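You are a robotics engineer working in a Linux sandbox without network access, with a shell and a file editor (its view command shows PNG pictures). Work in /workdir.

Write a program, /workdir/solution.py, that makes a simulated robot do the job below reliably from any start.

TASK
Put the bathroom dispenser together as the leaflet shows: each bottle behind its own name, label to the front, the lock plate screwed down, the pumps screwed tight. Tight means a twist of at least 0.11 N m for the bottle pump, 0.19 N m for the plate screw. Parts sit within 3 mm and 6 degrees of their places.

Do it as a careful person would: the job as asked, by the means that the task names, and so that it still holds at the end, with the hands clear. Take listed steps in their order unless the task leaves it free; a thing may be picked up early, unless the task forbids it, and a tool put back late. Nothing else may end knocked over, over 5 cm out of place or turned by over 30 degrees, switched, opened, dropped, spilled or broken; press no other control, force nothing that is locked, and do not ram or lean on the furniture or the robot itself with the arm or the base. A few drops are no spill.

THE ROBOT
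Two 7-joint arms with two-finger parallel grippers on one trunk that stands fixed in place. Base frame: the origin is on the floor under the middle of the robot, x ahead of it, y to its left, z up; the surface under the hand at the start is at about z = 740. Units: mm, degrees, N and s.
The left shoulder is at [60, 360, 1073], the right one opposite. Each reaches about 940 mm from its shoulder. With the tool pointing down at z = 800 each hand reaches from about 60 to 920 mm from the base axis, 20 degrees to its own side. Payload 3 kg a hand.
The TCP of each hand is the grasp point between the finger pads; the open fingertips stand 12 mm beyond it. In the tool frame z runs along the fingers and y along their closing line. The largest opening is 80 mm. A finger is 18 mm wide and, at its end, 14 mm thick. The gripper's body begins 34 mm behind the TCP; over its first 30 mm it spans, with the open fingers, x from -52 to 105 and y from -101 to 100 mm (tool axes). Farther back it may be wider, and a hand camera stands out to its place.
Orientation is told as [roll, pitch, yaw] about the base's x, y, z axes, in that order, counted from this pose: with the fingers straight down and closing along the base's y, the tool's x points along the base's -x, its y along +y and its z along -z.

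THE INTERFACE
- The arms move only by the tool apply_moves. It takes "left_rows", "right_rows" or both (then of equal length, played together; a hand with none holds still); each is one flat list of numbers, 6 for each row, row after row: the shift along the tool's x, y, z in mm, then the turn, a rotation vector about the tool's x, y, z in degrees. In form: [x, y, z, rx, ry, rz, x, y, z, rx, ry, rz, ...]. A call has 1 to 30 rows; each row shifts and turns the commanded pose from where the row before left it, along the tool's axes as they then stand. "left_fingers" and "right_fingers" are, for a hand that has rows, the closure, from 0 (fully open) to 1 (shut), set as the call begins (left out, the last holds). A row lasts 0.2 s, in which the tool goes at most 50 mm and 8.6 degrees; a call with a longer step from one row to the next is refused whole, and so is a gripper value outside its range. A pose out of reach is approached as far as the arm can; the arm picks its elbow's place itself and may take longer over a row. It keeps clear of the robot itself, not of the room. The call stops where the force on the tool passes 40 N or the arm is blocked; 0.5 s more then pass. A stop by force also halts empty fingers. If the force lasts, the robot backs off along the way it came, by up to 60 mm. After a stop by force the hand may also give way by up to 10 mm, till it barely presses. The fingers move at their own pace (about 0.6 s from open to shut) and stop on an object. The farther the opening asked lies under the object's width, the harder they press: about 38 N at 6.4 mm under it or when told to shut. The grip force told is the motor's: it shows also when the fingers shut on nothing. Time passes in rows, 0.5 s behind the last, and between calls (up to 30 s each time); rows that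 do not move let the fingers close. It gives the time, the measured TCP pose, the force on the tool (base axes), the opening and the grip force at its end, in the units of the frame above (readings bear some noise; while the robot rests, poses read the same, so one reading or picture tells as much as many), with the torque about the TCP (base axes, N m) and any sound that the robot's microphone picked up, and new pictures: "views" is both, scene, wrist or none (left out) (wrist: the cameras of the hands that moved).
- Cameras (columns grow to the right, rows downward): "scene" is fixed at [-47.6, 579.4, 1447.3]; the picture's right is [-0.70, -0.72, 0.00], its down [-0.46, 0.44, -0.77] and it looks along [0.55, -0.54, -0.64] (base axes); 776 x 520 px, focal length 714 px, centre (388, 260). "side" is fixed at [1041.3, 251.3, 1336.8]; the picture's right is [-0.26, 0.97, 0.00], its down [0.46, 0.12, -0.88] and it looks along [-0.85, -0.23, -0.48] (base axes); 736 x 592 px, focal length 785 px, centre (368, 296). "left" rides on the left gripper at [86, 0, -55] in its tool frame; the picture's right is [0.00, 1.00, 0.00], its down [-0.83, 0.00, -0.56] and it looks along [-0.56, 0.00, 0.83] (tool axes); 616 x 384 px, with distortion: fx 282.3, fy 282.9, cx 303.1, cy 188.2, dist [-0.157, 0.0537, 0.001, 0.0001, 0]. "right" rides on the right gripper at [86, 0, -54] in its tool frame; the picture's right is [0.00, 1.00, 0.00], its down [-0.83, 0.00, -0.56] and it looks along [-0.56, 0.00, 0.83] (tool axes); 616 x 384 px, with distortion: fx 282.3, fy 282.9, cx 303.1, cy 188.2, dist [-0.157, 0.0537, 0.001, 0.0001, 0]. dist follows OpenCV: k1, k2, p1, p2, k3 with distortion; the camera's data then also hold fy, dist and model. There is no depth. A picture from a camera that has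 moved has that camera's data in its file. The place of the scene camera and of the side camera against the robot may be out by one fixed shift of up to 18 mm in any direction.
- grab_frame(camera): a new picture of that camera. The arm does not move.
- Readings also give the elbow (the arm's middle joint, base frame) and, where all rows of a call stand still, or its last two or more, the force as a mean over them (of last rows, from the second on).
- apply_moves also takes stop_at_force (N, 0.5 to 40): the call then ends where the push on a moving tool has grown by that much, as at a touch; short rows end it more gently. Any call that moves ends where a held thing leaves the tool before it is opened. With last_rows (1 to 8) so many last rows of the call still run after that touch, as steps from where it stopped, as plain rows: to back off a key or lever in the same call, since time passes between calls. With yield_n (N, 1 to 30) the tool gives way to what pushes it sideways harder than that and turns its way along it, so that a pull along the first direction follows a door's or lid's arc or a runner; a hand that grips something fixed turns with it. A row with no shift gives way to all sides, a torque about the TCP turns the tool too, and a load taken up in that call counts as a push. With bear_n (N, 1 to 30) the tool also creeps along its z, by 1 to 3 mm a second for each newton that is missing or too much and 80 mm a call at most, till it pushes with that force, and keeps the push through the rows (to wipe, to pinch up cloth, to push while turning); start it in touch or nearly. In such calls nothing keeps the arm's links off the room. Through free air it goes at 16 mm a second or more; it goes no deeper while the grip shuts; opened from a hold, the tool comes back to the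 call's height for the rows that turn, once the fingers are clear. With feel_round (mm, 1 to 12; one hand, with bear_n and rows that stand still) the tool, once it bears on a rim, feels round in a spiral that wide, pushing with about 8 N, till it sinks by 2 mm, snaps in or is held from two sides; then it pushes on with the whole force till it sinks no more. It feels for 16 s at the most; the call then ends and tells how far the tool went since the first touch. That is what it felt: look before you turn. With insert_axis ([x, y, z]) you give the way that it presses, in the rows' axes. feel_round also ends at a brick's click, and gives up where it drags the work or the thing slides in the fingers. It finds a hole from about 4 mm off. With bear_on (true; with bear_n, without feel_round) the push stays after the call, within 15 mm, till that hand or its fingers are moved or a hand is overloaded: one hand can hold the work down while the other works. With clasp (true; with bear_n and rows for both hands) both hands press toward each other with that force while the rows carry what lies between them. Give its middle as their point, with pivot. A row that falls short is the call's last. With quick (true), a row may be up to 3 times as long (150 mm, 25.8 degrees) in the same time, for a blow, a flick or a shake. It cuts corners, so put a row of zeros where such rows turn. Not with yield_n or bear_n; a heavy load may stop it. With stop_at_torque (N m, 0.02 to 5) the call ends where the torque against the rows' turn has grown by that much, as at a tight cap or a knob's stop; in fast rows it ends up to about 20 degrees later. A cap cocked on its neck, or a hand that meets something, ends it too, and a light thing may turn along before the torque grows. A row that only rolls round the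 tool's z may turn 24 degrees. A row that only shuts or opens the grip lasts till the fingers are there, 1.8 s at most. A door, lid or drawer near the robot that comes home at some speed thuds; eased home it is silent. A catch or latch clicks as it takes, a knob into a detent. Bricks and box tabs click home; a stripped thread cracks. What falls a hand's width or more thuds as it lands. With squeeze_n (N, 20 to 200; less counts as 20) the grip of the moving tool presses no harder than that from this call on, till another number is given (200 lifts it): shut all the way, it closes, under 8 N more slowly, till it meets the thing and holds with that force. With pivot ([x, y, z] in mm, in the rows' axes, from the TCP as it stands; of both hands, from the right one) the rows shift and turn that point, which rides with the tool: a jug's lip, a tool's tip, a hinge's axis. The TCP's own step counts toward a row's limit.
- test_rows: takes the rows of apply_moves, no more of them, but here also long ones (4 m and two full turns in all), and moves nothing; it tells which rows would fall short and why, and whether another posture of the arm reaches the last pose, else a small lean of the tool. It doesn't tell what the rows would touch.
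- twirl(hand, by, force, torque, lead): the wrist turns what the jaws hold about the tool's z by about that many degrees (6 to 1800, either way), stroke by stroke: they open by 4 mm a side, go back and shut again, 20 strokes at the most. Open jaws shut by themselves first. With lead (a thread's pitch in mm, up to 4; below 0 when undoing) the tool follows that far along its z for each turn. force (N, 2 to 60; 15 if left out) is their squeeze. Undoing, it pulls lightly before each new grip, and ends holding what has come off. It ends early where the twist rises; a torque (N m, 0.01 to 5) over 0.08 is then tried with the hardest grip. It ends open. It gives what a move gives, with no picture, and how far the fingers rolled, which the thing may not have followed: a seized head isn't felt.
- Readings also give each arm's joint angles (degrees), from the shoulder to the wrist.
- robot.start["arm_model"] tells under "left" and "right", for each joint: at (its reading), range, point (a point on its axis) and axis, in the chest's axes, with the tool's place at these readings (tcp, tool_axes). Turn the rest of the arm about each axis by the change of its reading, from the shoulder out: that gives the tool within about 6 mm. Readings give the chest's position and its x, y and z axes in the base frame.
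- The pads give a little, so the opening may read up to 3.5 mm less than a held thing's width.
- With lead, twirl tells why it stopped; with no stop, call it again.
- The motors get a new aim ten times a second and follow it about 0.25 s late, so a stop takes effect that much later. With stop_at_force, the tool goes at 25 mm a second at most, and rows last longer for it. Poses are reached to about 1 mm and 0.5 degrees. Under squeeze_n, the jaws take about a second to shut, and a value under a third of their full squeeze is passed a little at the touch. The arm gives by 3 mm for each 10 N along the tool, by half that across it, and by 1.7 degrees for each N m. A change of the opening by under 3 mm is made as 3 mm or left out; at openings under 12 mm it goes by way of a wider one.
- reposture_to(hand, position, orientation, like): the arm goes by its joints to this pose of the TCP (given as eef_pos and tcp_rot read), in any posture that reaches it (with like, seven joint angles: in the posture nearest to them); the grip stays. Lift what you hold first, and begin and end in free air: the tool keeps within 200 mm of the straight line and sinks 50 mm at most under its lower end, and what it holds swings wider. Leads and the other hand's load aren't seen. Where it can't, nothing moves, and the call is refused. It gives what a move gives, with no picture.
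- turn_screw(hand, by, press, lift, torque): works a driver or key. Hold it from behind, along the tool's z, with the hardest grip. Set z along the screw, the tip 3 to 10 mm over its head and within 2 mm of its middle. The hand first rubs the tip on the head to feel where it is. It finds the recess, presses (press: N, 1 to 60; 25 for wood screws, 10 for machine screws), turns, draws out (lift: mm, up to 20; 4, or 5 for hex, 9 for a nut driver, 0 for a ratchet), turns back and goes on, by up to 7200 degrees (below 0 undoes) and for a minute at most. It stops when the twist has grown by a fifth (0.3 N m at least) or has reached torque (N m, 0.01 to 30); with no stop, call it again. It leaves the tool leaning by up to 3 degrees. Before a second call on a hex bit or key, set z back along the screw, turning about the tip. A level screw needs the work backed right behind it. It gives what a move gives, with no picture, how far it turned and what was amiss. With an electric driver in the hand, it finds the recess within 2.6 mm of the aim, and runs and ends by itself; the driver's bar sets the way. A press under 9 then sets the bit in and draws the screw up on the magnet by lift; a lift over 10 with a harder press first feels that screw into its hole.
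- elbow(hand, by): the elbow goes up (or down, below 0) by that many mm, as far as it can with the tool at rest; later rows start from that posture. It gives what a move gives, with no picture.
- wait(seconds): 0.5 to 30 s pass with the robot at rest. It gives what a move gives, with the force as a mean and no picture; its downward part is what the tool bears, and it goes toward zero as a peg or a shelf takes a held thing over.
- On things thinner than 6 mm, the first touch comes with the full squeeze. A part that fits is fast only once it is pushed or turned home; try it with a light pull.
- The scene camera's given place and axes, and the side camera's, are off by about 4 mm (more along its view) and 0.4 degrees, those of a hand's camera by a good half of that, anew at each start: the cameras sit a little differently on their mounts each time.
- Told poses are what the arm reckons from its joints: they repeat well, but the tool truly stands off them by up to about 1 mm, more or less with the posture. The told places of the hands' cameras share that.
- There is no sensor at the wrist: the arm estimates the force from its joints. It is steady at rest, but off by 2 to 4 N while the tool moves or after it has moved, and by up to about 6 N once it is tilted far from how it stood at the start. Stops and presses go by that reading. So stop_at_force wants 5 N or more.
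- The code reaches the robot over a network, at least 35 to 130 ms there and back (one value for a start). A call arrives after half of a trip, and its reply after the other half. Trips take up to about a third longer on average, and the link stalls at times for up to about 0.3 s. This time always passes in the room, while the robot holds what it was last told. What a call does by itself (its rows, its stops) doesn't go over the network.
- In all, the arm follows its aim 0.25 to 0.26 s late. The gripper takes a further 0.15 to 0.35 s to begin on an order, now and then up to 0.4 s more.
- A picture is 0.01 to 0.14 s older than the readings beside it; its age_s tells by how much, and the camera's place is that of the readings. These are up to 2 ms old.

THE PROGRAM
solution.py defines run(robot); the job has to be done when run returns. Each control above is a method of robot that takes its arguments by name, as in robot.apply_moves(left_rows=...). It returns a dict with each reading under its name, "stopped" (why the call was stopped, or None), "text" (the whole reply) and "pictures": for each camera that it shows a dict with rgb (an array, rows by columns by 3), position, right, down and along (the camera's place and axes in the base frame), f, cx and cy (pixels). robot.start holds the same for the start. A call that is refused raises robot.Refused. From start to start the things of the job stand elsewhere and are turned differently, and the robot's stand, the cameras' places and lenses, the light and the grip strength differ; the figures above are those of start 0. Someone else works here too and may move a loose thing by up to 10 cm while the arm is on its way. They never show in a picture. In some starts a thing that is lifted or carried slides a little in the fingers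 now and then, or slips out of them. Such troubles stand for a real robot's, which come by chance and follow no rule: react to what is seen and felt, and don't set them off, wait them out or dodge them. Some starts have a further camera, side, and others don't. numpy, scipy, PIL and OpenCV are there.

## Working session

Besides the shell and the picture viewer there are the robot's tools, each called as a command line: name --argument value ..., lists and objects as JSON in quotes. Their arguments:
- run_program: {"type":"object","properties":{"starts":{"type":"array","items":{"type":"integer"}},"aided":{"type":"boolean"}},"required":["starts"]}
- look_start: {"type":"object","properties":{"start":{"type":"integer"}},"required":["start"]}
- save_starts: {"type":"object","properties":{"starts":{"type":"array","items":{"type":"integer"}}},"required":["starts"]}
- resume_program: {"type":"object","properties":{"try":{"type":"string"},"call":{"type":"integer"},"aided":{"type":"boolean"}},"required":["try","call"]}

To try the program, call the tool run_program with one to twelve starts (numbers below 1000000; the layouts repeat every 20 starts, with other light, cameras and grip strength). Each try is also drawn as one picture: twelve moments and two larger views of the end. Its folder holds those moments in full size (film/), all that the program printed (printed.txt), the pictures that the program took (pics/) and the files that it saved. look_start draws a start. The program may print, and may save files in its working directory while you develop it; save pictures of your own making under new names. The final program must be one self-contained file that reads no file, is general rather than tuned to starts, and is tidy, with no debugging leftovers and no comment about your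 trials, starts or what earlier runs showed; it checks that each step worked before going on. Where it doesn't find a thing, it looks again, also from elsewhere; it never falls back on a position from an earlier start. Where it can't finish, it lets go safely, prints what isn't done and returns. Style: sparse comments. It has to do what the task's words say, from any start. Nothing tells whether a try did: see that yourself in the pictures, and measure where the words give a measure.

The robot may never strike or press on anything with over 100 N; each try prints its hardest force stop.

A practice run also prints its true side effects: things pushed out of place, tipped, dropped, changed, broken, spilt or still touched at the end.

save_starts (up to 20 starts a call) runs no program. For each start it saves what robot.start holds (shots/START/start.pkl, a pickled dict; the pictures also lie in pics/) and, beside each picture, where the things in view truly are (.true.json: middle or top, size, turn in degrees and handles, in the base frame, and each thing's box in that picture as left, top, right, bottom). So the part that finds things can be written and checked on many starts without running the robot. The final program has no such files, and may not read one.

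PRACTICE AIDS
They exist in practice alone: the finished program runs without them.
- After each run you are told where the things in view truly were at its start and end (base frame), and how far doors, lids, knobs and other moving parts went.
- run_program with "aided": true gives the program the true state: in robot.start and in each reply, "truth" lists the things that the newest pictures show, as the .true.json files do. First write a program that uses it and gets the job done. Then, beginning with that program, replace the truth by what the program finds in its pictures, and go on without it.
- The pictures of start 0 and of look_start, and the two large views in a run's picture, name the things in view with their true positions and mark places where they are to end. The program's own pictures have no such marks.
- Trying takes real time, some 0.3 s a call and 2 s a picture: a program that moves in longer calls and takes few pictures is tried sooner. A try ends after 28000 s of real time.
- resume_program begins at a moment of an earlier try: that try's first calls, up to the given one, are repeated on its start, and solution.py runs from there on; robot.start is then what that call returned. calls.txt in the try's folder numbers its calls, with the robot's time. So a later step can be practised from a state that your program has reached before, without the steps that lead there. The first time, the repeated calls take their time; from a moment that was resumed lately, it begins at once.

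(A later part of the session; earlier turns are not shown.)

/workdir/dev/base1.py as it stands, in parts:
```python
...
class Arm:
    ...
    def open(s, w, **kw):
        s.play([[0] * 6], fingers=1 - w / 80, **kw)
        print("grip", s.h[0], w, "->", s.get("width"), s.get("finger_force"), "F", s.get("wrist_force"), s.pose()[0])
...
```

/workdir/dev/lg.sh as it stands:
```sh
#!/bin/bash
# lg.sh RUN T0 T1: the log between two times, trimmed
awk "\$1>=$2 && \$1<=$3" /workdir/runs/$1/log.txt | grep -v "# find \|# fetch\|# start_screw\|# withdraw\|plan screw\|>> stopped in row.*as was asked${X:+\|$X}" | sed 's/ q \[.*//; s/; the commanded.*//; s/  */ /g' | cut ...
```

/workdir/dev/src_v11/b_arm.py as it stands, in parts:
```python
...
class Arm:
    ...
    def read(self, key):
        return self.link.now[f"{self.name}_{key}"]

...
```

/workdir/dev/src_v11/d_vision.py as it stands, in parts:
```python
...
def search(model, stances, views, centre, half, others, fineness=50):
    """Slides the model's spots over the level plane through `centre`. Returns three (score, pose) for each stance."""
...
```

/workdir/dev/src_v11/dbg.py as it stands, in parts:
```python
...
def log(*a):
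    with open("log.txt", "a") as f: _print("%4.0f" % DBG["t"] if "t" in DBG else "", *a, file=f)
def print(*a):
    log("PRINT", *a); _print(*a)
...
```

View /workdir/runs/050_start73/film.png

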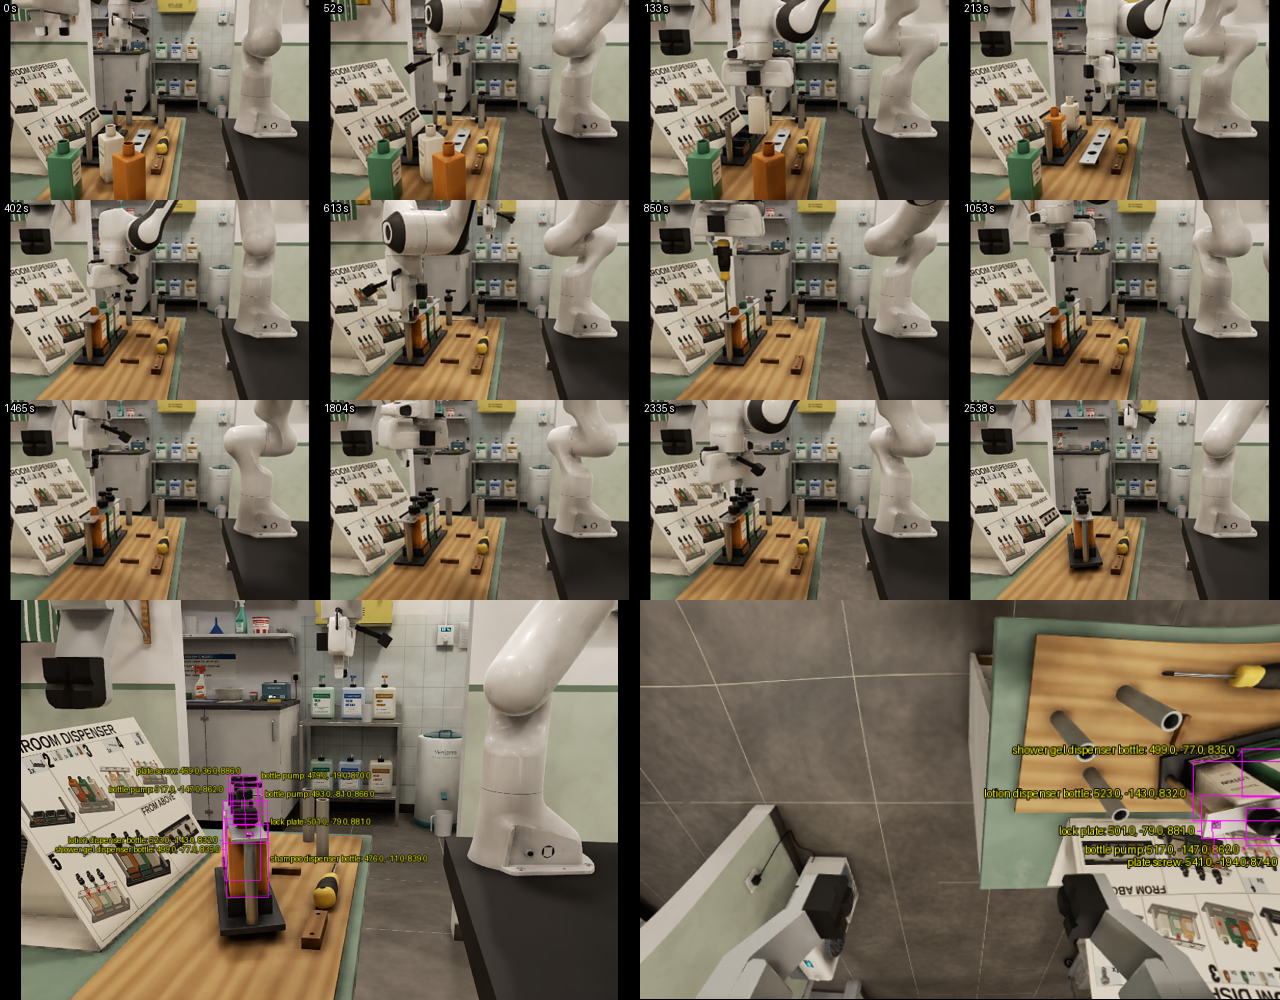

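```bash
cd /workdir; X="settle\| view \|fit " W=150 dev/lg.sh 050_start73 1590 2230 | grep -v "sink -> False" | head -90
```

```text
1597 @ stroke 1.7999999999999545 35.8285789093334 [0.08, 0.05, 0.15, 0.03] None
1610 @ lag 35.37342245560291 0.07666666666666667 | err -0.7 0.1 -0.9 tyaw -2 tilt 0
1633 @ stroke 2.099999999999909 35.273858790796 [0.14, 0.06, -0.02, 0.08] None
1646 @ lag 35.64339044705336 0.04 | err -0.6 0.3 -1.2 tyaw -1 tilt 0
1667 @ stroke 2.2999999999999545 35.443652247106 [-0.01, 0.01, -0.04, -0.12] None
1680 @ lag 35.418448528629234 -0.049999999999999996 | err -0.7 0.4 -1.5 tyaw -1 tilt 0
1700 @ stroke 2.800000000000068 35.418273995482565 [0.12, 0.11, 0.16, 0.12] None
1713 @ lag 35.00132534776552 0.13 | err -0.6 0.3 -1.8 tyaw -2 tilt 0
1737 @ stroke 1.7000000000000455 35.6014998809122 [-0.03, 0.01, 0.12, 0.17] None
1749 @ lag 37.686527532242636 0.10000000000000002 | err -0.7 -0.2 -2.1 tyaw 0 tilt 0
1768 @ stroke 1.5 35.786963867435475 [0.21, 0.26, 0.11, 0.11] None
1781 @ lag 33.69775311173122 0.16 | err -0.3 0.4 -2.4 tyaw -2 tilt 0
1797 @ stroke 1.8000000000000682 35.297316776538565 [0.12, 0.07, -0.02, 0.08] None
1810 @ lag 35.62539519545839 0.043333333333333335 | err -0.7 0.5 -2.7 tyaw -2 tilt 0
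1830 @ stroke 1.400000000000091 35.72487159495512 [0.09, 0.03, 0.13, 0.07] None
1842 @ lag 38.99363744241447 0.07666666666666667 | err -1.1 -0.2 -3.0 tyaw -1 tilt 0
1858 @ stroke 1.1000000000000227 35.79451011027473 [0.27, 0.24, 0.08, 0.09] None
1872 @ lag 32.055515484572844 0.1366666666666667 | err -0.6 0.6 -3.3 tyaw -2 tilt 0
1888 @ stroke 2.3999999999999773 35.45516641721599 [0.11, 0.17, 0.28, 0.04] None
1900 @ lag 35.13708978258656 0.16333333333333336 | err -0.8 0.7 -3.5 tyaw -2 tilt 0
1900 PRINT Could not tighten the pump on the shampoo bottle: the pump does not get tight.
1913 ===== tighten the pump on the shampoo bottle call 1148
1913 # tighten_pump shampoo bottle call 1148
1933 @ stroke 1.7999999999999545 35.91680324521104 [0.17, 0.24, -0.02, 0.17] None
1946 @ lag 35.71848517978821 0.13 | err -0.8 0.9 -3.8 tyaw -2 tilt 0
1968 @ stroke 2.1000000000000227 35.718136113229264 [0.14, -0.01, -0.09, 0.08] None
1980 @ lag 35.51015114054415 -0.006666666666666664 | err -0.9 0.8 -4.1 tyaw -2 tilt 0
2000 @ stroke 2.300000000000068 35.410063874037576 [0.02, 0.19, 0.08, 0.23] None
2013 @ lag 35.72903083119314 0.16666666666666666 | err -0.7 0.8 -4.4 tyaw -2 tilt 0
2033 @ stroke 1.6000000000000227 35.42841996245511 [0.22, 0.03, -0.05, -0.04] None
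2046 @ lag 35.507553121775295 -0.02 | err -1.0 0.8 -4.7 tyaw -2 tilt 0
2066 @ stroke 1.7999999999999545 35.80825125702049 [0.08, 0.07, 0.01, 0.08] None
2079 @ lag 36.457302256789426 0.05333333333333334 | err -1.0 0.8 -5.0 tyaw -2 tilt 0
2100 @ stroke 1.1999999999999318 35.757302256789416 [0.18, -0.09, -0.09, -0.1] None
2113 @ lag 35.127653027549215 -0.09333333333333334 | err -1.0 0.9 -5.3 tyaw -2 tilt 0
2133 @ stroke 0.8000000000000682 35.32695489230423 [0.12, 0.12, -0.04, 0.04] None
2145 @ lag 35.74920969208612 0.04 | err -1.2 0.9 -5.6 tyaw -2 tilt 0
2165 @ stroke 0.6000000000000227 35.549558760772356 [0.26, 0.18, 0.06, 0.07] None
2177 @ lag 35.83539775021329 0.10333333333333333 | err -0.9 1.0 -5.9 tyaw -2 tilt 0
2198 @ stroke 0.6999999999999318 35.635746816772894 [0.13, 0.01, -0.11, 0.07] None
2210 @ lag 30.079315309175882 -0.01 | err 1.9 -0.0 -6.2 tyaw -2 tilt 0
2219 PRINT Could not tighten the pump on the shampoo bottle: the pump is not where it was.
```

```bash
cd /workdir; grep -h "@ stroke\|@ lag\|===== tighten the pump" runs/050_start73/log.txt | awk '$1<1600' | sed 's/\([0-9]\.[0-9][0-9]\)[0-9]*/\1/g' | cut -c1-110; for s in 70 74 75 76; do echo $s; grep -h "@ stroke\|@ lag" runs/050_start$s/log.txt | grep -v "\[\]" | sed 's/\([0-9]\.[0-9][0-9]\)[0-9]*/\1/g' | cut -c1-110; done; sed -n 1,357p dev/src/c_shapes.py | grep -n "PUMP" | cut -c1-220
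```

```text
 967 ===== tighten the pump on the lotion bottle call 611
 982 @ stroke 1.89 180.13 [] None
1003 @ stroke 1.60 180.00 [] None
1022 @ stroke 1.70 180.49 [] None
1045 @ stroke 2.29 194.89 [0.05, 0.12, 0.19, 0.25] None
1057 @ lag 14.43 0.18 | err  -0.1   0.1  -0.6 tyaw -1 tilt 0
1108 ===== tighten the pump on the shower gel bottle call 694
1122 @ stroke 1.60 180.22 [] None
1140 @ stroke 1.60 180.20 [] None
1160 @ stroke 1.20 179.89 [] None
1184 @ stroke 2.20 195.30 [-0.06, 0.04, 0.01, 0.13] None
1197 @ lag 14.20 0.06 | err   0.1   0.8  -0.6 tyaw 0 tilt 0
1216 @ stroke 2.30 35.40 [0.16, 0.05, 0.0, 0.16] None
1230 @ lag 35.10 0.07 | err   0.1   1.0  -0.9 tyaw 0 tilt 0
1253 @ stroke 2.39 35.80 [0.24, 0.23, 0.23, 0.28] None
1267 @ lag 35.94 0.24 | err  -0.1  -0.1  -1.2 tyaw 0 tilt 0
1490 ===== tighten the pump on the shampoo bottle call 887
1505 @ stroke 1.19 180.08 [] None
1524 @ stroke 1.19 180.2 [] None
1544 @ stroke 1.20 180.00 [] None
1567 @ stroke 1.89 195.59 [-0.01, -0.11, -0.16, -0.08] None
1580 @ lag 14.32 -0.11 | err  -0.6   0.2  -0.6 tyaw -2 tilt 0
1597 @ stroke 1.79 35.82 [0.08, 0.05, 0.15, 0.03] None
70
1140 @ stroke 1.79 194.99 [0.27, 0.15, 0.12, 0.26] None
1152 @ lag 14.96 0.17 | err   0.2   0.2   0.3 tyaw -1 tilt 0
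1294 @ stroke 0.59 194.79 [0.32, 0.23, 0.24, 0.39] None
1304 @ lag 14.41 0.28 | err  -0.0  -0.6   0.3 tyaw 0 tilt 0
1617 @ stroke 1.0 194.59 [0.44, 0.38, 0.29, 0.39] None
1627 @ lag 10.92 0.35 | err   0.1  -0.1   0.3 tyaw -1 tilt 0
74
1805 @ stroke 1.79 194.59 [0.51, 0.41, 0.44, 0.5] None
1818 @ lag 14.74 0.45 | err  -0.2  -0.3  -0.5 tyaw 0 tilt 0
2030 @ stroke 1.69 194.70 [0.34, 0.3, 0.32, 0.42] None
2043 @ lag 13.93 0.34 | err   0.2  -0.1  -0.5 tyaw -1 tilt 0
2228 @ stroke 2.19 195.09 [0.37, 0.29, 0.31, 0.52] None
2241 @ lag 14.53 0.37 | err   0.4  -0.1  -0.5 tyaw 0 tilt 0
75
1151 @ stroke 2.10 194.40 [0.54, 0.41, 0.36, 0.47] None
1164 @ lag 14.25 0.41 | err   0.2   0.9   0.4 tyaw 0 tilt 0
1299 @ stroke 2.10 195.00 [0.54, 0.41, 0.41, 0.56] None
1312 @ lag 14.55 0.45 | err  -0.3   0.9   0.4 tyaw 0 tilt 0
1444 @ stroke 2.10 194.19 [0.48, 0.48, 0.33, 0.52] None
1457 @ lag 13.54 0.44 | err   0.1   0.2   0.5 tyaw -1 tilt 0
76
1075 @ stroke 2.40 194.69 [0.2, 0.08, 0.14, 0.46] None
1088 @ lag 14.48 0.22 | err   0.6  -0.1  -0.4 tyaw 0 tilt 0
1256 @ stroke 1.89 194.69 [0.16, 0.13, 0.07, 0.47] None
1270 @ lag 14.24 0.22 | err   0.6  -0.1  -0.4 tyaw 0 tilt 0
1412 @ stroke 2.79 194.99 [0.03, 0.09, 0.13, 0.4] None
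1425 @ lag 14.60 0.20 | err   0.4   0.1  -0.4 tyaw -2 tilt 0
312:PUMP_STANDING, PUMP_LOOSE, PUMP_TIGHT = 3.0, 9.5, 3.0
313:PUMP_TUBE = 108.0
314:PUMP_PITCH, PUMP_TURNS = 3.0, 2
316:PUMP = Model(
319:     rod([(-PUMP_TUBE, 2.75), (-36, 2.75)], "light", 1), block((-29.5, 0), (-3.5, 3.5), (21, 28), "dark", -1)],
```

```bash
cd /workdir; for s in 70 73 74 75 76; do python3 - $s <<'E'
import re,sys,numpy as np
s=sys.argv[1]
L=open(f'/workdir/runs/050_start{s}/log.txt').read().split('\n')
for h in 'rl':
    v=[float(m.group(1)) for l in L if (m:=re.search(r'(?:settle|sink) -> \S+ %s .* Tz (\S+)'%h,l))]
    print(s,h,len(v),'mean %.2f sd %.2f'%(np.mean(v),np.std(v)),end=' | ')
print()
E
done; head -5 runs/050_start73/calls.txt | cut -c1-300; sed -n 312,330p dev/src/c_shapes.py; grep "@ step\|@ turn\|@ lift" runs/050_start73/log.txt | sed 's/\[.*Tz/Tz/' | cut -c1-70; grep "sink ->" runs/050_start73/log.txt | awk '$1>1490 && $1<1800' | cut -c1-120 | head -20
```

```text
70 r 72 mean 0.04 sd 0.09 | 70 l 93 mean 0.10 sd 0.07 | 
73 r 190 mean -0.15 sd 0.10 | 73 l 51 mean 0.07 sd 0.10 | 
74 r 169 mean 0.12 sd 0.09 | 74 l 28 mean 0.08 sd 0.12 | 
75 r 108 mean 0.06 sd 0.10 | 75 l 43 mean 0.07 sd 0.12 | 
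76 r 112 mean -0.03 sd 0.07 | 76 l 50 mean 0.14 sd 0.08 | 
1 2.6 s apply_moves
2 6.2 s apply_moves
3 9.8 s apply_moves
4 11.3 s apply_moves
5 13.1 s apply_moves
PUMP_STANDING, PUMP_LOOSE, PUMP_TIGHT = 3.0, 9.5, 3.0
PUMP_TUBE = 108.0
PUMP_PITCH, PUMP_TURNS = 3.0, 2
NOZZLE = Model([block((-29.5, -10), (-3.5, 3.5), (21, 28))])
PUMP = Model(
    [rod([(17, 10.5), (27.7, 10.5), (29, 9)], "dark", -1), rod([(3, 5), (17, 5)], "grey", outlined=False),
     rod([(-16, 16.5), (2, 16.5), (3, 15.3)], "dark", -1), rod([(-36, 7.25), (-16, 7.25)], "light", 1),
     rod([(-PUMP_TUBE, 2.75), (-36, 2.75)], "light", 1), block((-29.5, 0), (-3.5, 3.5), (21, 28), "dark", -1)],
    spots=[("dark", 0.4, lattice((-12, 0, 12), 0, (-12, -2))), ("grey", 0.3, lattice((-6, 6), 0, (20, 26))),
           ("dark", 0.2, lattice((-19, -22, -25, -28), 0, 24.5)), ("grey", 0.6, lattice(0, 0, np.arange(-104, -20, 8))),
           ("grey", -0.4, lattice((-9, 9), 0, np.arange(-104, -40, 16))), ("dark", -0.5, lattice((-24, 24), 0, (-12, -2)))],
    stances=[Stance(spin(Y * 90) @ spin(Z * roll), 16.5, range(0, 360, 3)) for roll in (115, -115)],
    grasps=from_above([(0, 0, 0)], (0, 180, 20, 200, -20, 160), 50, 33)
    + [Grasp((0 * Z, spin(Y * lean) @ pointing(yaw)), 50, 33, lean / 8) for lean in (15, 25) for yaw in (0, 180)],
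    sides=[Side(-5, 50, 33, (45, 35, 55, 0), 3)],
    squeeze=30, spacing=4.0, standing=ROUND, in_hand=(FIRM, SLID), rolls=(0, 115, 230))

# A screw's origin is the top of its head.
SCREW_LENGTH, SCREW_HEAD, SCREW_LOOSE = 16.0, 4.0, 8.7
 816 @ turn True left 186 Tz -0.11 F [2.8, 0.8, -1.1] | err   0.4   1.
 817 @ step Tz 0.23 F [0.5, 0.2, 8.1] | err   0.4   1.1  -0.5 tyaw -12
 818 @ step Tz 0.26 F [1.0, -1.1, 8.0] | err   0.4   1.1  -0.5 tyaw -1
 819 @ step Tz 0.3 F [0.3, -1.0, 8.3] | err   0.4   1.1  -0.5 tyaw -12
 820 @ step Tz 0.39 F [-0.2, 0.1, 9.6] | err   0.4   1.1  -0.5 tyaw -1
 823 @ lift Tz -0.25 F [1.0, -0.3, -4.6] | err   0.4   1.1  -0.5 tyaw 
 850 @ turn True left 186 Tz -0.17 F [2.0, -0.3, -0.1] | err  -0.5   1
 851 @ step Tz 0.28 F [1.4, 0.1, 9.2] | err  -0.5   1.0  -0.5 tyaw -14
 853 @ step Tz 0.21 F [1.7, -0.2, 9.3] | err  -0.5   1.0  -0.5 tyaw -1
 854 @ step Tz 0.3 F [0.7, -0.1, 9.3] | err  -0.5   1.0  -0.5 tyaw -14
 855 @ step Tz 0.3 F [0.5, -1.7, 7.3] | err  -0.5   1.0  -0.5 tyaw -14
 857 @ lift Tz -0.15 F [1.9, 0.0, -3.2] | err  -0.5   1.0  -0.5 tyaw -
1499   sink -> False r [561.9 -29.3 905.4] [0.3, 0.1, 179.9] F [1.8, 2.2, -1.5] Tz -0.06 w 50.5
1509   sink -> False r [561.4 -28.7 951.6] [0.0, 0.1, -0.2] F [1.0, 0.7, -2.8] Tz -0.33 w 61.5
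1518   sink -> False r [562.9 -29.  903.3] [0.1, 0.0, 179.7] F [0.0, 0.8, -1.8] Tz 0.07 w 50.5
1528   sink -> False r [561.3 -28.7 948.8] [-0.1, 0.0, -0.4] F [0.1, 1.6, -2.6] Tz -0.09 w 61.5
1539   sink -> False r [563.4 -28.5 901.8] [0.0, 0.0, 179.5] F [0.4, 0.1, -0.7] Tz -0.18 w 50.5
1549   sink -> False r [563.  -28.6 948.1] [-0.3, -0.1, -0.4] F [2.1, 1.7, -3.9] Tz -0.27 w 61.5
1558   sink -> False r [562.9 -28.5 900.8] [-0.1, 0.1, 179.4] F [1.2, -1.0, -0.1] Tz -0.19 w 50.5
1571   sink -> False r [562.2 -27.4 946.7] [0.2, -0.1, -16.2] F [1.2, 1.5, -2.9] Tz -0.18 w 60.8
1589   sink -> False r [562.9 -29.1 898.6] [-0.1, 0.1, 178.7] F [1.2, 0.8, -0.2] Tz -0.03 w 49.8
1602   sink -> False r [562.5 -29.4 946.3] [-0.2, 0.4, 142.5] F [0.0, 0.6, -3.8] Tz -0.41 w 61.2
1626   sink -> False r [562.  -29.1 897.9] [0.0, -0.1, 177.8] F [0.3, 1.8, -2.3] Tz -0.12 w 50.2
1637   sink -> False r [562.4 -29.6 946.2] [0.3, 0.0, 142.1] F [1.2, 0.3, -4.9] Tz -0.31 w 61.2
1659   sink -> False r [561.2 -29.  897.9] [0.3, 0.1, 177.9] F [-0.2, 1.1, -3.1] Tz -0.13 w 50.2
1671   sink -> False r [561.  -29.  944.5] [0.0, 0.0, 142.4] F [-0.3, 0.2, -3.1] Tz -0.3 w 61.2
1693   sink -> False r [562.  -29.3 898.8] [0.1, -0.1, 178.4] F [1.2, 1.2, -1.8] Tz -0.14 w 50.2
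1704   sink -> False r [561.5 -28.7 945.6] [0.2, -0.1, 142.4] F [1.6, 0.4, -4.3] Tz -0.28 w 61.2
1729   sink -> False r [561.7 -29.4 897.8] [0.0, 0.0, 177.8] F [0.8, 0.6, -1.5] Tz -0.03 w 50.2
1741   sink -> False r [561.2 -28.9 944. ] [0.1, 0.5, 141.8] F [1.3, 2.0, -4.1] Tz -0.31 w 61.2
1760   sink -> False r [562.4 -28.8 897.1] [-0.2, 0.1, -0.3] F [0.1, 1.9, -2.2] Tz -0.17 w 50.2
1772   sink -> False r [561.  -28.5 943.8] [0.3, -0.2, -36.3] F [0.5, 1.9, -5.1] Tz -0.25 w 61.2
```

```bash
cd /workdir; X="settle\| view " W=150 dev/lg.sh 050_start37 600 802 | grep -v "sink -> False" | head -70
```

```text
 604 shut r [ 661.2 -122.2 894. ] [0.1, -0.5, 159.5] F [1.5, 1.3, 0.0] Tz 0.04 w 7.9
 607 rolled r [ 662.6 -123.3 893.6] [0.4, 0.2, -27.7] F [3.5, 0.9, 2.2] Tz -0.06 w 7.9
 613 shut r [ 661.4 -122.2 894. ] [-0.1, -0.3, 159.7] F [1.2, -0.5, -0.3] Tz -0.01 w 7.9
 617 rolled r [ 663. -123.3 893.6] [-0.1, 0.1, -27.2] F [2.2, 0.2, 1.8] Tz 0.09 w 7.9
 623 shut r [ 661.5 -122.6 892.9] [0.1, -0.4, 159.5] F [1.3, -0.1, 1.1] Tz 0.01 w 8.1
 626 rolled r [ 663. -123. 892.3] [0.0, 0.4, -27.1] F [2.8, -1.3, 3.1] Tz 0.09 w 8.1
 633 shut r [ 661.6 -122.4 892.5] [-0.1, -0.4, 159.7] F [0.6, 0.8, 0.8] Tz 0.15 w 7.9
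 636 rolled r [ 662.9 -123.1 891.9] [0.1, 0.5, -27.2] F [3.4, -1.0, 1.8] Tz -0.02 w 7.9
 642 shut r [ 661.8 -122.6 892.5] [0.0, -0.3, 159.7] F [2.4, 1.3, 0.6] Tz 0.08 w 7.9
 646 rolled r [ 662.4 -122.8 891.8] [-0.1, 0.1, -27.5] F [2.5, 0.1, 2.3] Tz -0.02 w 7.9
 652 shut r [ 661.9 -122.7 892.3] [0.1, -0.2, 159.8] F [0.1, 0.5, -1.1] Tz 0.01 w 7.7
 655 rolled r [ 662.4 -123.1 891.7] [0.1, 0.2, -27.3] F [2.8, -1.0, 0.5] Tz 0.11 w 7.8
 661 shut r [ 661.4 -122.5 892. ] [0.2, -0.6, 159.9] F [0.5, 0.5, 0.1] Tz -0.06 w 7.8
 664 rolled r [ 663. -123.2 891.4] [-0.1, 0.5, -27.2] F [3.1, -0.2, 2.7] Tz 0.16 w 7.8
 670 shut r [ 661.4 -122.6 890.7] [0.1, -0.2, 159.6] F [-0.8, -0.5, 1.0] Tz 0.11 w 7.9
 674 rolled r [ 662.7 -123.1 890. ] [0.1, 0.1, -27.2] F [3.7, -0.7, 1.8] Tz 0.1 w 7.9
 680 fit lock plate m0.87 v95 [660.8 0.5 871.4] yaw 0.4 tilt 0.0 d [-1.5 1.4 0. ] 0.8 | err -0.2 0.5 -1.1 tyaw 0 tilt 0
 685 sink -> True r [ 661.8 -121.5 895.2] [-0.1, -0.3, 159.7] F [1.0, 0.0, 2.1] Tz 0.15 w 0.0
 685 proud 1.9655910982369278 | err -0.2 2.1 2.8 tyaw 121 tilt 0
 688 ===== put in the left screw call 412
 697 area screw m0.94 v96 [487.8 184.9 754.6] yaw 102 tilt 78 | err -0.6 -0.7 -0.0 tyaw -44 tilt 78
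 697 # pick screw call 416
 701 area screw m0.95 v97 [488.3 184.9 754.6] yaw 102 tilt 78 | err -0.1 -0.7 -0.0 tyaw -44 tilt 78
 704 area screw m0.00 v98 [479.3 193.9 754.6] yaw 102 tilt 78 | err -83.1 66.3 -0.0 tyaw 60 tilt 78
 704 area screw m0.00 v98 [479.3 193.9 754.6] yaw 102 tilt 78 | err -83.1 66.3 -0.0 tyaw 60 tilt 78
 704 PRINT Could not put in the left screw: the screw is not where it was.
 721 fit holder m0.98 v99 [663.2 0.2 749.4] yaw -0.2 tilt 0.0 d [0.1 0.8 0. ] 0.2 | err 0.2 1.2 1.4 tyaw 0 tilt 0
 721 ===== put in the left screw call 434
 724 area screw m0.17 v100 [480.8 186.9 754.6] yaw 102 tilt 78 | err -81.6 59.3 -0.0 tyaw 60 tilt 78
 724 area screw m0.17 v100 [480.8 186.9 754.6] yaw 102 tilt 78 | err -81.6 59.3 -0.0 tyaw 60 tilt 78
 730 area screw m0.48 v101 [487. 178.5 754.6] yaw 82 tilt 78 | err -78.1 50.8 -0.0 tyaw 60 tilt 78
 730 area screw m0.48 v101 [487. 178.5 754.6] yaw 82 tilt 78 | err -78.1 50.8 -0.0 tyaw 60 tilt 78
 741 # spot screw call 444
 741 fit screw m0.00 v102,103,104 [480.4 89. 769.4] yaw -0.0 tilt 0.0 d [1.6 3.2 0. ] 0.0 | err -83.6 -31.0 8.4 tyaw 60 tilt 78
 741 fit screw m0.14 v102,103,104 [664.6 123.9 885.1] yaw 0.2 tilt 0.0 d [ 4.1 0.6 -0. ] 0.0 | err 100.6 3.9 124.1 tyaw 60 tilt 78
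 741 area screw m0.81 v102,103,104 [569.4 126.3 754.6] yaw 48 tilt 78 | err 0.2 0.5 -0.0 tyaw 60 tilt 78
 746 area screw m0.94 v105 [568.9 126.7 754.6] yaw 53 tilt 78 | err 0.2 0.5 -0.0 tyaw 60 tilt 78
 746 # drag screw call 446
 773 area screw m0.00 v106 [549.3 183.4 754.6] yaw 68 tilt 78 | err -19.6 67.1 -1.0 tyaw -177 tilt 78
 773 area screw m0.00 v106 [549.3 183.4 754.6] yaw 68 tilt 78 | err -19.6 67.1 -1.0 tyaw -177 tilt 78
 778 area screw m0.00 v107 [552.5 182.4 754.6] yaw 38 tilt 78 | err -19.6 68.6 -1.0 tyaw -177 tilt 78
 778 area screw m0.00 v107 [552.5 182.4 754.6] yaw 38 tilt 78 | err -19.6 68.6 -1.0 tyaw -177 tilt 78
 792 # spot screw call 466
 792 fit screw m0.00 v108,109,110 [481.2 89.1 769.4] yaw -0.0 tilt 0.0 d [2.4 3.3 0. ] 0.0 | err -84.8 -19.9 7.4 tyaw -177 tilt 78
 792 fit screw m0.06 v108,109,110 [658.8 124. 885.1] yaw 0.2 tilt 0.0 d [-1.7 0.6 -0. ] 0.0 | err 92.8 15.0 123.1 tyaw -177 tilt 78
 792 area screw m0.49 v108,109,110 [573.8 109.8 754.6] yaw 5 tilt 78 | err 0.0 0.1 -1.0 tyaw -177 tilt 78
 792 area screw m0.49 v108,109,110 [573.5 109.6 754.6] yaw 4 tilt 78 | err -0.3 0.0 -1.0 tyaw -177 tilt 78
 792 area screw m0.50 v108,109,110 [573.5 109.8 754.6] yaw 5 tilt 78 | err -0.3 0.1 -1.0 tyaw -177 tilt 78
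 800 area screw m0.91 v111 [574.5 111.8 754.6] yaw 5 tilt 78 | err 0.7 2.1 -1.0 tyaw -177 tilt 78
 800 PRINT Could not put in the left screw: no hand can get at the screw.
```

```bash
cd /workdir; X="settle" W=150 dev/lg.sh 050_start60 770 897 | grep -v "sink -> False" | head -70
```

```text
 772 view 78 left [328.1 0.3 932.7] [0.0, 22.8, -90.1]
 772 fit screwdrive m0.86 v78 [327.7 92.6 766.9] yaw -89.9 tilt 92.8 d [ 0.2 -0.1 0. ] 0.2 | err -0.2 0.8 -3.1 tyaw 0 tilt 0
 774 view 79 left [328.2 0.4 805.6] [0.0, 22.8, -90.1]
 774 fit screwdrive m0.80 v79 [328.1 92.1 766.9] yaw -90.2 tilt 92.8 d [ 0.4 -0.5 0. ] 0.3 | err -0.4 0.2 -3.1 tyaw 0 tilt 0
 780 close_on -> None l [327.6 -0.1 765.2] [0.0, 22.8, -90.1] F [1.2, 1.7, 1.2] Tz 0.07 w 26.6
 780 is_caught -> False l [327.6 -0.1 765.2] [0.0, 22.8, -90.1] F [1.2, 1.7, 1.2] Tz 0.07 w 26.6
 780 # hand_over screwdriver call 498
 780 low way [327.7 -0.1 814.2] [367.3 56.5 839.3] [367.3 56.5 959.3] [428. 91.5 959.3] 23
 796 view 80 right [426.8 -93.9 997.5] [70.1, 0.0, 0.1]
 796 fit screwdrive m0.86 v80 [427.2 2.4 962.6] yaw 89.7 tilt 110.4 d [-0.7 -1.6 0.9] 0.3 HELD | err -0.3 -3.0 -3.0 tyaw -180 tilt 17
 800 view 81 right [427.5 -29.1 974.4] [69.7, 0.2, -0.2]
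 800 fit screwdrive m0.69 v81 [428. 3.6 962.3] yaw 89.7 tilt 110.6 d [ 0.7 1.1 -0.3] 0.2 HELD | err 0.6 -1.9 -3.5 tyaw -180 tilt 17
 805 close_on -> None r [428.9 27.7 952.9] [69.3, 0.0, -0.2] F [0.7, 1.3, 4.8] Tz 0.22 w 28.8
 813 low way [428.1 28. 953.2] [428.1 28. 958. ] [428.1 28. 968. ] [398. 50.7 968. ] 4
 821 view 82 right [398.9 50.2 967.3] [0.1, -0.3, 170.8]
 821 fit screwdrive m0.75 v82 [399.2 50.5 994.1] yaw 80.8 tilt 176.2 d [-0.7 0.4 0.7] 4.1 HELD | err 1.9 4.3 3.4 tyaw 40 tilt 87
 821 fit bit m0.80 v82 [412.5 47.8 790.6] yaw 80.8 tilt 176.2 d [-0. -0.3 0. ] 0.0 
 821 fit bit m0.79 v82 [412.5 47.8 790.6] yaw 80.8 tilt 176.2 d [ 1.9 -0.6 -0. ] 0.0 
 821 fit bit m0.79 v82 [412.6 47.8 790.6] yaw 80.8 tilt 176.2 d [-2. -0. 0.] 0.0 
 821 fit bit m0.80 v82 [412.4 47.8 790.6] yaw 80.8 tilt 176.2 d [ 3.8 -0.9 -0. ] 0.0 
 821 fit bit m0.80 v82 [412.6 47.8 790.6] yaw 80.8 tilt 176.2 d [-4. 0.3 0. ] 0.0 
 821 low way [398.3 50.5 967.8] [452.6 -26. 957.4] [ 452.6 -26. 1095.4] [ 513.2 -61. 1095.4] 17
 825 >> heard: thud
 825 >> stopped in row 15 (right hand): the held thing left the tool
 825 PRINT Could not tighten the right screw: the right arm was stopped: stopped in row 15 (right hand): the held thing left the tool
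 846 view 83 left [450.9 45.4 933. ] [-0.1, -13.9, -0.1]
 846 fit holder m0.70 v83 [510.8 50.4 750.1] yaw 0.2 tilt 0.0 d [-2.3 0.9 0. ] 0.2 | err -0.2 0.4 2.1 tyaw 0 tilt 0
 846 ===== tighten the right screw call 529
 846 # tighten_screw call 529
 846 # take_driver screw call 529
 846 rooms [np.float64(47.144842243484064), np.float64(46.343908173507195)]
 853 view 84 left [422.9 -27.6 965.9] [0.1, 18.1, -179.9]
 859 view 85 left [372.3 -27.5 950.9] [0.1, -13.9, -0.2]
 863 view 86 left [452.8 53.4 950.7] [-0.1, -14.1, -90.1]
 863 # spot screwdriver call 535
 863 fit screwdrive m0.19 v84,85,86 [453.2 94.3 766.9] yaw 91.1 tilt 92.8 d [-0.1 1.7 0. ] 1.1 | err 1.2 115.1 -0.1 tyaw -1 tilt 101
 863 fit screwdrive m0.23 v84,85,86 [450.8 93.2 759. ] yaw 95.3 tilt 21.3 d [-2.6 -9.9 2.3] 24.0 | err 13.6 47.0 92.1 tyaw -1 tilt 101
 863 fit screwdrive m0.25 v84,85,86 [449.6 90. 763.9] yaw 69.5 tilt 39.6 d [-3.7 -3.1 4.7] 8.7 | err 13.4 72.6 80.4 tyaw -1 tilt 101
 863 fit screwdrive m0.29 v84,85,86 [ 319.8 -193.5 881. ] yaw -105.4 tilt 112.2 d [ -8.5 -26.6 -0.2] 12.9 | err -155.2 -365.5 80.4 tyaw -1 tilt 101
 863 fit screwdrive m0.31 v84,85,86 [ 309.5 -119.1 915.3] yaw 66.8 tilt 153.7 d [ 11.2 -17.2 -13.5] 10.3 | err -160.7 -240.4 61.8 tyaw -1 tilt 101
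 875 view 87 left [462. 50.2 965.8] [0.0, 0.2, -179.8]
 881 view 88 left [394.8 51. 964.9] [0.0, -0.3, -0.1]
 885 view 89 left [427.4 131.5 951.2] [0.1, -14.1, -90.0]
 885 # spot screwdriver call 541
 885 fit screwdrive m0.68 v87,88,89 [451.4 183. 766.9] yaw -88.2 tilt 92.8 d [-4.4 1. 0. ] 1.8 | err 4.7 0.2 -0.1 tyaw -1 tilt 101
 885 fit screwdrive m0.74 v87,88,89 [450.7 183.7 769.6] yaw -87.8 tilt 93.9 d [ 2.8 3. -13.6] 9.5 | err 4.6 1.0 0.6 tyaw -1 tilt 101
 885 fit screwdrive m0.76 v87,88,89 [450.8 183.7 769.5] yaw -87.8 tilt 93.9 d [ 7.9 -2. 1.6] 3.5 | err 4.7 1.0 0.6 tyaw -1 tilt 101
 896 view 90 left [453.2 133.1 929.9] [-0.2, -0.2, -89.9]
 896 fit screwdrive m0.84 v90 [451.7 182.6 766.9] yaw -88.0 tilt 92.8 d [ 0.2 -0.4 0. ] 0.1 | err 5.2 -0.2 -0.1 tyaw -1 tilt 101
 896 # shift screwdriver call 543
 896 PRINT Could not tighten the right screw: no hand can get at the screwdriver.
```

```bash
cd /workdir; X="settle\| view " W=150 dev/lg.sh 050_start72 225 520 | grep -v "sink -> False" | head -70
```

```text
 226 fit lock plate m1.00 v39 [ 408. -100.1 762. ] yaw -0.0 tilt 0.0 d [ 0.1 -0.3 0. ] 0.0 | err 0.0 -0.1 0.5 tyaw 0 tilt 0
 228 fit lock plate m0.98 v40 [408.1 -99.7 762. ] yaw 0.0 tilt 0.0 d [0.1 0.4 0. ] 0.0 | err 0.1 0.3 0.5 tyaw 0 tilt 0
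 234 close_on -> None r [ 408.3 -100.2 771.9] [0.0, 0.1, 90.0] F [0.4, 1.0, 0.2] Tz 0.06 w 43.6
 234 is_caught -> False r [ 408.3 -100.2 771.9] [0.0, 0.1, 90.0] F [0.4, 1.0, 0.2] Tz 0.06 w 43.6
 235 ===== seat the shower gel bottle call 118
 235 # seat_bottle shower gel bottle call 118
 236 >> stopped in row 3 (right hand): the held thing left the tool
 236 PRINT Could not seat the shower gel bottle: the right arm was stopped: stopped in row 3 (right hand): the held thing left the tool
 258 fit holder m0.91 v41 [513.5 -99.6 750. ] yaw -0.1 tilt 0.0 d [0.5 0. 0. ] 0.1 | err 0.5 0.4 2.0 tyaw 0 tilt 0
 258 ===== take the lock plate call 134
 258 # take_plate call 134
 269 # spot lock plate call 140
 269 fit lock plate m0.26 v42,43,44 [ 513.8 -101.8 872. ] yaw -0.6 tilt 0.0 d [ 0.2 -2.1 0. ] 0.5 | err 103.8 -2.8 110.5 tyaw 0 tilt 0
 269 fit lock plate m1.00 v42,43,44 [409.7 -98.7 762. ] yaw -0.2 tilt 0.0 d [-4.5 0.9 0. ] 0.2 | err -0.3 0.3 0.5 tyaw 0 tilt 0
 272 fit lock plate m1.00 v45 [409.9 -99. 762. ] yaw -0.2 tilt 0.0 d [ 0.2 -0.3 0. ] 0.0 | err -0.1 0.0 0.5 tyaw 0 tilt 0
 272 plan lock plate ('0.00', 'right', 'yaw 90') 0.3s
 272 # pick lock plate call 142
 278 fit lock plate m1.00 v46 [409.7 -98.8 762. ] yaw -0.2 tilt 0.0 d [-0.2 0.2 0. ] 0.1 | err -0.3 0.2 0.5 tyaw 0 tilt 0
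 280 fit lock plate m0.93 v47 [409.8 -98.4 762. ] yaw -0.2 tilt 0.0 d [0.1 0.4 0. ] 0.1 | err -0.2 0.6 0.5 tyaw 0 tilt 0
 284 close_on -> None r [409. -98. 771.5] [0.0, 0.0, 89.9] F [-0.2, -0.2, -0.9] Tz 0.1 w 43.6
 284 is_caught -> False r [409. -98. 771.5] [0.0, 0.0, 89.9] F [-0.2, -0.2, -0.9] Tz 0.1 w 43.6
 285 ===== seat the shower gel bottle call 151
 285 # seat_bottle shower gel bottle call 151
 293 fit holder m0.94 v48 [ 513.2 -100.2 750. ] yaw -0.1 tilt 0.0 d [-0.3 -0.5 0. ] 0.0 | err 0.2 -0.2 2.0 tyaw 0 tilt 0
 296 fit shower gel m0.95 v49 [498. 189.7 750. ] yaw 0.3 tilt 0.0 d [ 0.5 -0.3 0. ] 0.3 | err 0.0 -0.3 0.0 tyaw 0 tilt 0
 296 # read_label shower gel bottle call 156
 296 plan shower gel bottle ('0.37', 'left', 'yaw -90') 0.2s
 296 # pick shower gel bottle call 156
 302 fit shower gel m0.75 v50 [498. 190. 750.] yaw 0.1 tilt 0.0 d [-0. 0.3 0. ] 0.2 | err -0.0 -0.0 0.0 tyaw 0 tilt 0
 305 fit shower gel m0.82 v51 [498.2 189.2 750. ] yaw -0.1 tilt 0.0 d [ 0.2 -0.7 0. ] 0.2 | err 0.2 -0.8 0.0 tyaw 0 tilt 0
 311 close_on -> None l [498. 189.5 853.7] [-0.1, -0.1, -90.1] F [-0.1, -1.2, 2.1] Tz -0.1 w 50.2
 311 is_caught -> False l [498. 189.5 853.7] [-0.1, -0.1, -90.1] F [-0.1, -1.2, 2.1] Tz -0.1 w 50.2
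 312 # hover call 165
 312 low way [498.2 189.1 883.7] [393.2 -99.8 883.7] [393.2 -99.8 919.7] [513.2 -99.8 919.7] 131
 320 fit shower gel m0.96 v52 [ 511.8 -100.8 815.9] yaw -0.0 tilt 0.3 d [-0.1 -1.3 0.5] 0.2 HELD | err -0.1 -1.5 0.9 tyaw 0 tilt 0
 320 fit holder m0.70 v52 [ 512.9 -100.2 750. ] yaw 0.2 tilt 0.0 d [-0.3 -0. 0. ] 0.3 | err -0.1 -0.2 2.0 tyaw 0 tilt 0
 325 fit shower gel m0.95 v53 [ 512.1 -100.3 806.4] yaw -0.0 tilt 0.2 d [-0. 0.4 0.1] 0.3 HELD | err 0.3 -1.4 0.4 tyaw 0 tilt 0
 325 fit holder m0.50 v53 [ 513. -100.2 750. ] yaw 0.6 tilt 0.0 d [0.1 0. 0. ] 0.3 | err -0.0 -0.2 2.0 tyaw 0 tilt 0
 334 sink -> True l [513.2 -99.7 865.5] [0.1, -0.1, -89.3] F [-0.4, -0.9, 0.5] Tz 0.05 w 50.2
 334 lower -> 0.4 l [513.2 -99.7 865.5] [0.1, -0.1, -89.3] F [-0.4, -0.9, 0.5] Tz 0.05 w 50.2
 340 fit shower gel m0.82 v54 [ 513.1 -100.5 762. ] yaw 0.8 tilt 0.0 d [ 0.2 -0.4 0. ] 0.3 | err 0.1 -0.5 0.0 tyaw 1 tilt 0
 340 faces shower gel bottle yaw 1 {0: 0.35} | err -0.0 -0.2 0.0 tyaw 1 tilt 0
 340 ===== lay the lock plate call 183
 340 # lay_plate call 183
 342 fit holder m0.76 v55 [513.1 -99.7 750. ] yaw -0.0 tilt 0.0 d [0.1 0.4 0. ] 0.6 | err 0.1 0.3 2.0 tyaw 0 tilt 0
 346 fit holder m1.00 v56 [ 513.3 -100. 750. ] yaw -0.1 tilt 0.0 d [ 0.2 -0.2 0. ] 0.1 | err 0.3 0.0 2.0 tyaw 0 tilt 0
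 346 fit post m1.00 v56 [513.4 22.8 872. ] yaw 0.0 tilt 0.0 d [-0.2 0.8 0. ] 0.0 
 346 necks [ 0.4 70.3 146. ] [ 0.1 -0.1 146. ] [ -0.1 -69.6 146. ]
 346 # hover call 187
 354 fit lock plate m0.90 v57 [513. -99.1 912.4] yaw -0.2 tilt 0.2 d [-0. 0.1 1.1] 0.2 HELD | err 0.0 0.9 -0.1 tyaw 0 tilt 0
 354 fit holder m0.00 v57 [513.3 -99.8 750. ] yaw -0.0 tilt 0.0 d [0. 0. 0.] 0.0 | err 0.3 0.2 2.0 tyaw 0 tilt 0
 356 fit lock plate m0.92 v58 [513.3 -99.1 901.4] yaw -0.2 tilt 0.2 d [ 0. 0.1 -0. ] 0.1 HELD | err 0.3 0.9 -0.1 tyaw 0 tilt 0
 356 fit holder m0.00 v58 [513.3 -99.8 750. ] yaw -0.0 tilt 0.0 d [0. 0. 0.] 0.0 | err 0.3 0.2 2.0 tyaw 0 tilt 0
 360 fit lock plate m0.91 v59 [513.2 -99.3 901.9] yaw -0.2 tilt 0.2 d [-0. 0.1 -0.1] 0.1 HELD | err 0.2 0.7 0.4 tyaw 0 tilt 0
 360 fit neck m0.84 v59 [ 513.2 -169.7 896. ] yaw 0.0 tilt 0.0 d [-0. -0.3 0. ] 0.0 
 367 sink -> True r [513.7 -99.6 896.3] [0.0, 0.1, 89.7] F [-0.5, -0.4, -0.1] Tz -0.09 w 43.6
 367 lower -> -0.2 r [513.7 -99.6 896.3] [0.0, 0.1, 89.7] F [-0.5, -0.4, -0.1] Tz -0.09 w 43.6
 368 sink -> True r [513.8 -99.7 896.2] [-0.1, 0.1, 89.7] F [0.2, 0.6, -1.1] Tz 0.01 w 43.6
 370 sink -> True r [513.7 -99.7 896.2] [0.0, 0.1, 89.7] F [-0.1, 0.7, -1.7] Tz -0.01 w 43.6
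 370 lower -> 14.7 r [513.7 -99.7 896.2] [0.0, 0.1, 89.7] F [-0.1, 0.7, -1.7] Tz -0.01 w 43.6
 387 >> the right tool went since the first touch: [1.5, -0.3, -0.5]
 388 sink -> True r [ 515.2 -100.1 894.8] [-0.2, 0.6, 89.9] F [0.0, 0.4, -1.3] Tz 0.26 w 43.6
 388 lower -> 13.3 r [ 515.2 -100.1 894.8] [-0.2, 0.6, 89.9] F [0.0, 0.4, -1.3] Tz 0.26 w 43.6
 388 PRINT Could not lay the lock plate: the lock plate does not come to rest in its place.
 395 is_caught -> False r [ 515.1 -100.3 895.4] [0.1, 0.3, 89.9] F [0.1, 0.8, -1.7] Tz 0.16 w 43.6
 397 # find_load call 215
 398 fit lock plate m0.43 v60 [ 514.9 -102.3 951.1] yaw 0.2 tilt 0.3 d [ 0. -1.7 -0.2] 0.5 HELD | err -0.1 -0.4 -1.4 tyaw 0 tilt 6
 398 fit lock plate m0.78 v60 [ 514.7 -100.8 953.2] yaw -0.4 tilt 6.2 d [-0.1 -0.2 1.8] 6.3 HELD | err -0.3 0.9 0.7 tyaw 0 tilt 6
 405 fit holder m0.76 v61 [ 513.2 -100. 750. ] yaw 0.0 tilt 0.0 d [-0.1 0. 0. ] 0.1 | err 0.2 0.0 2.0 tyaw 0 tilt 0
 405 ===== lay the lock plate call 219
```

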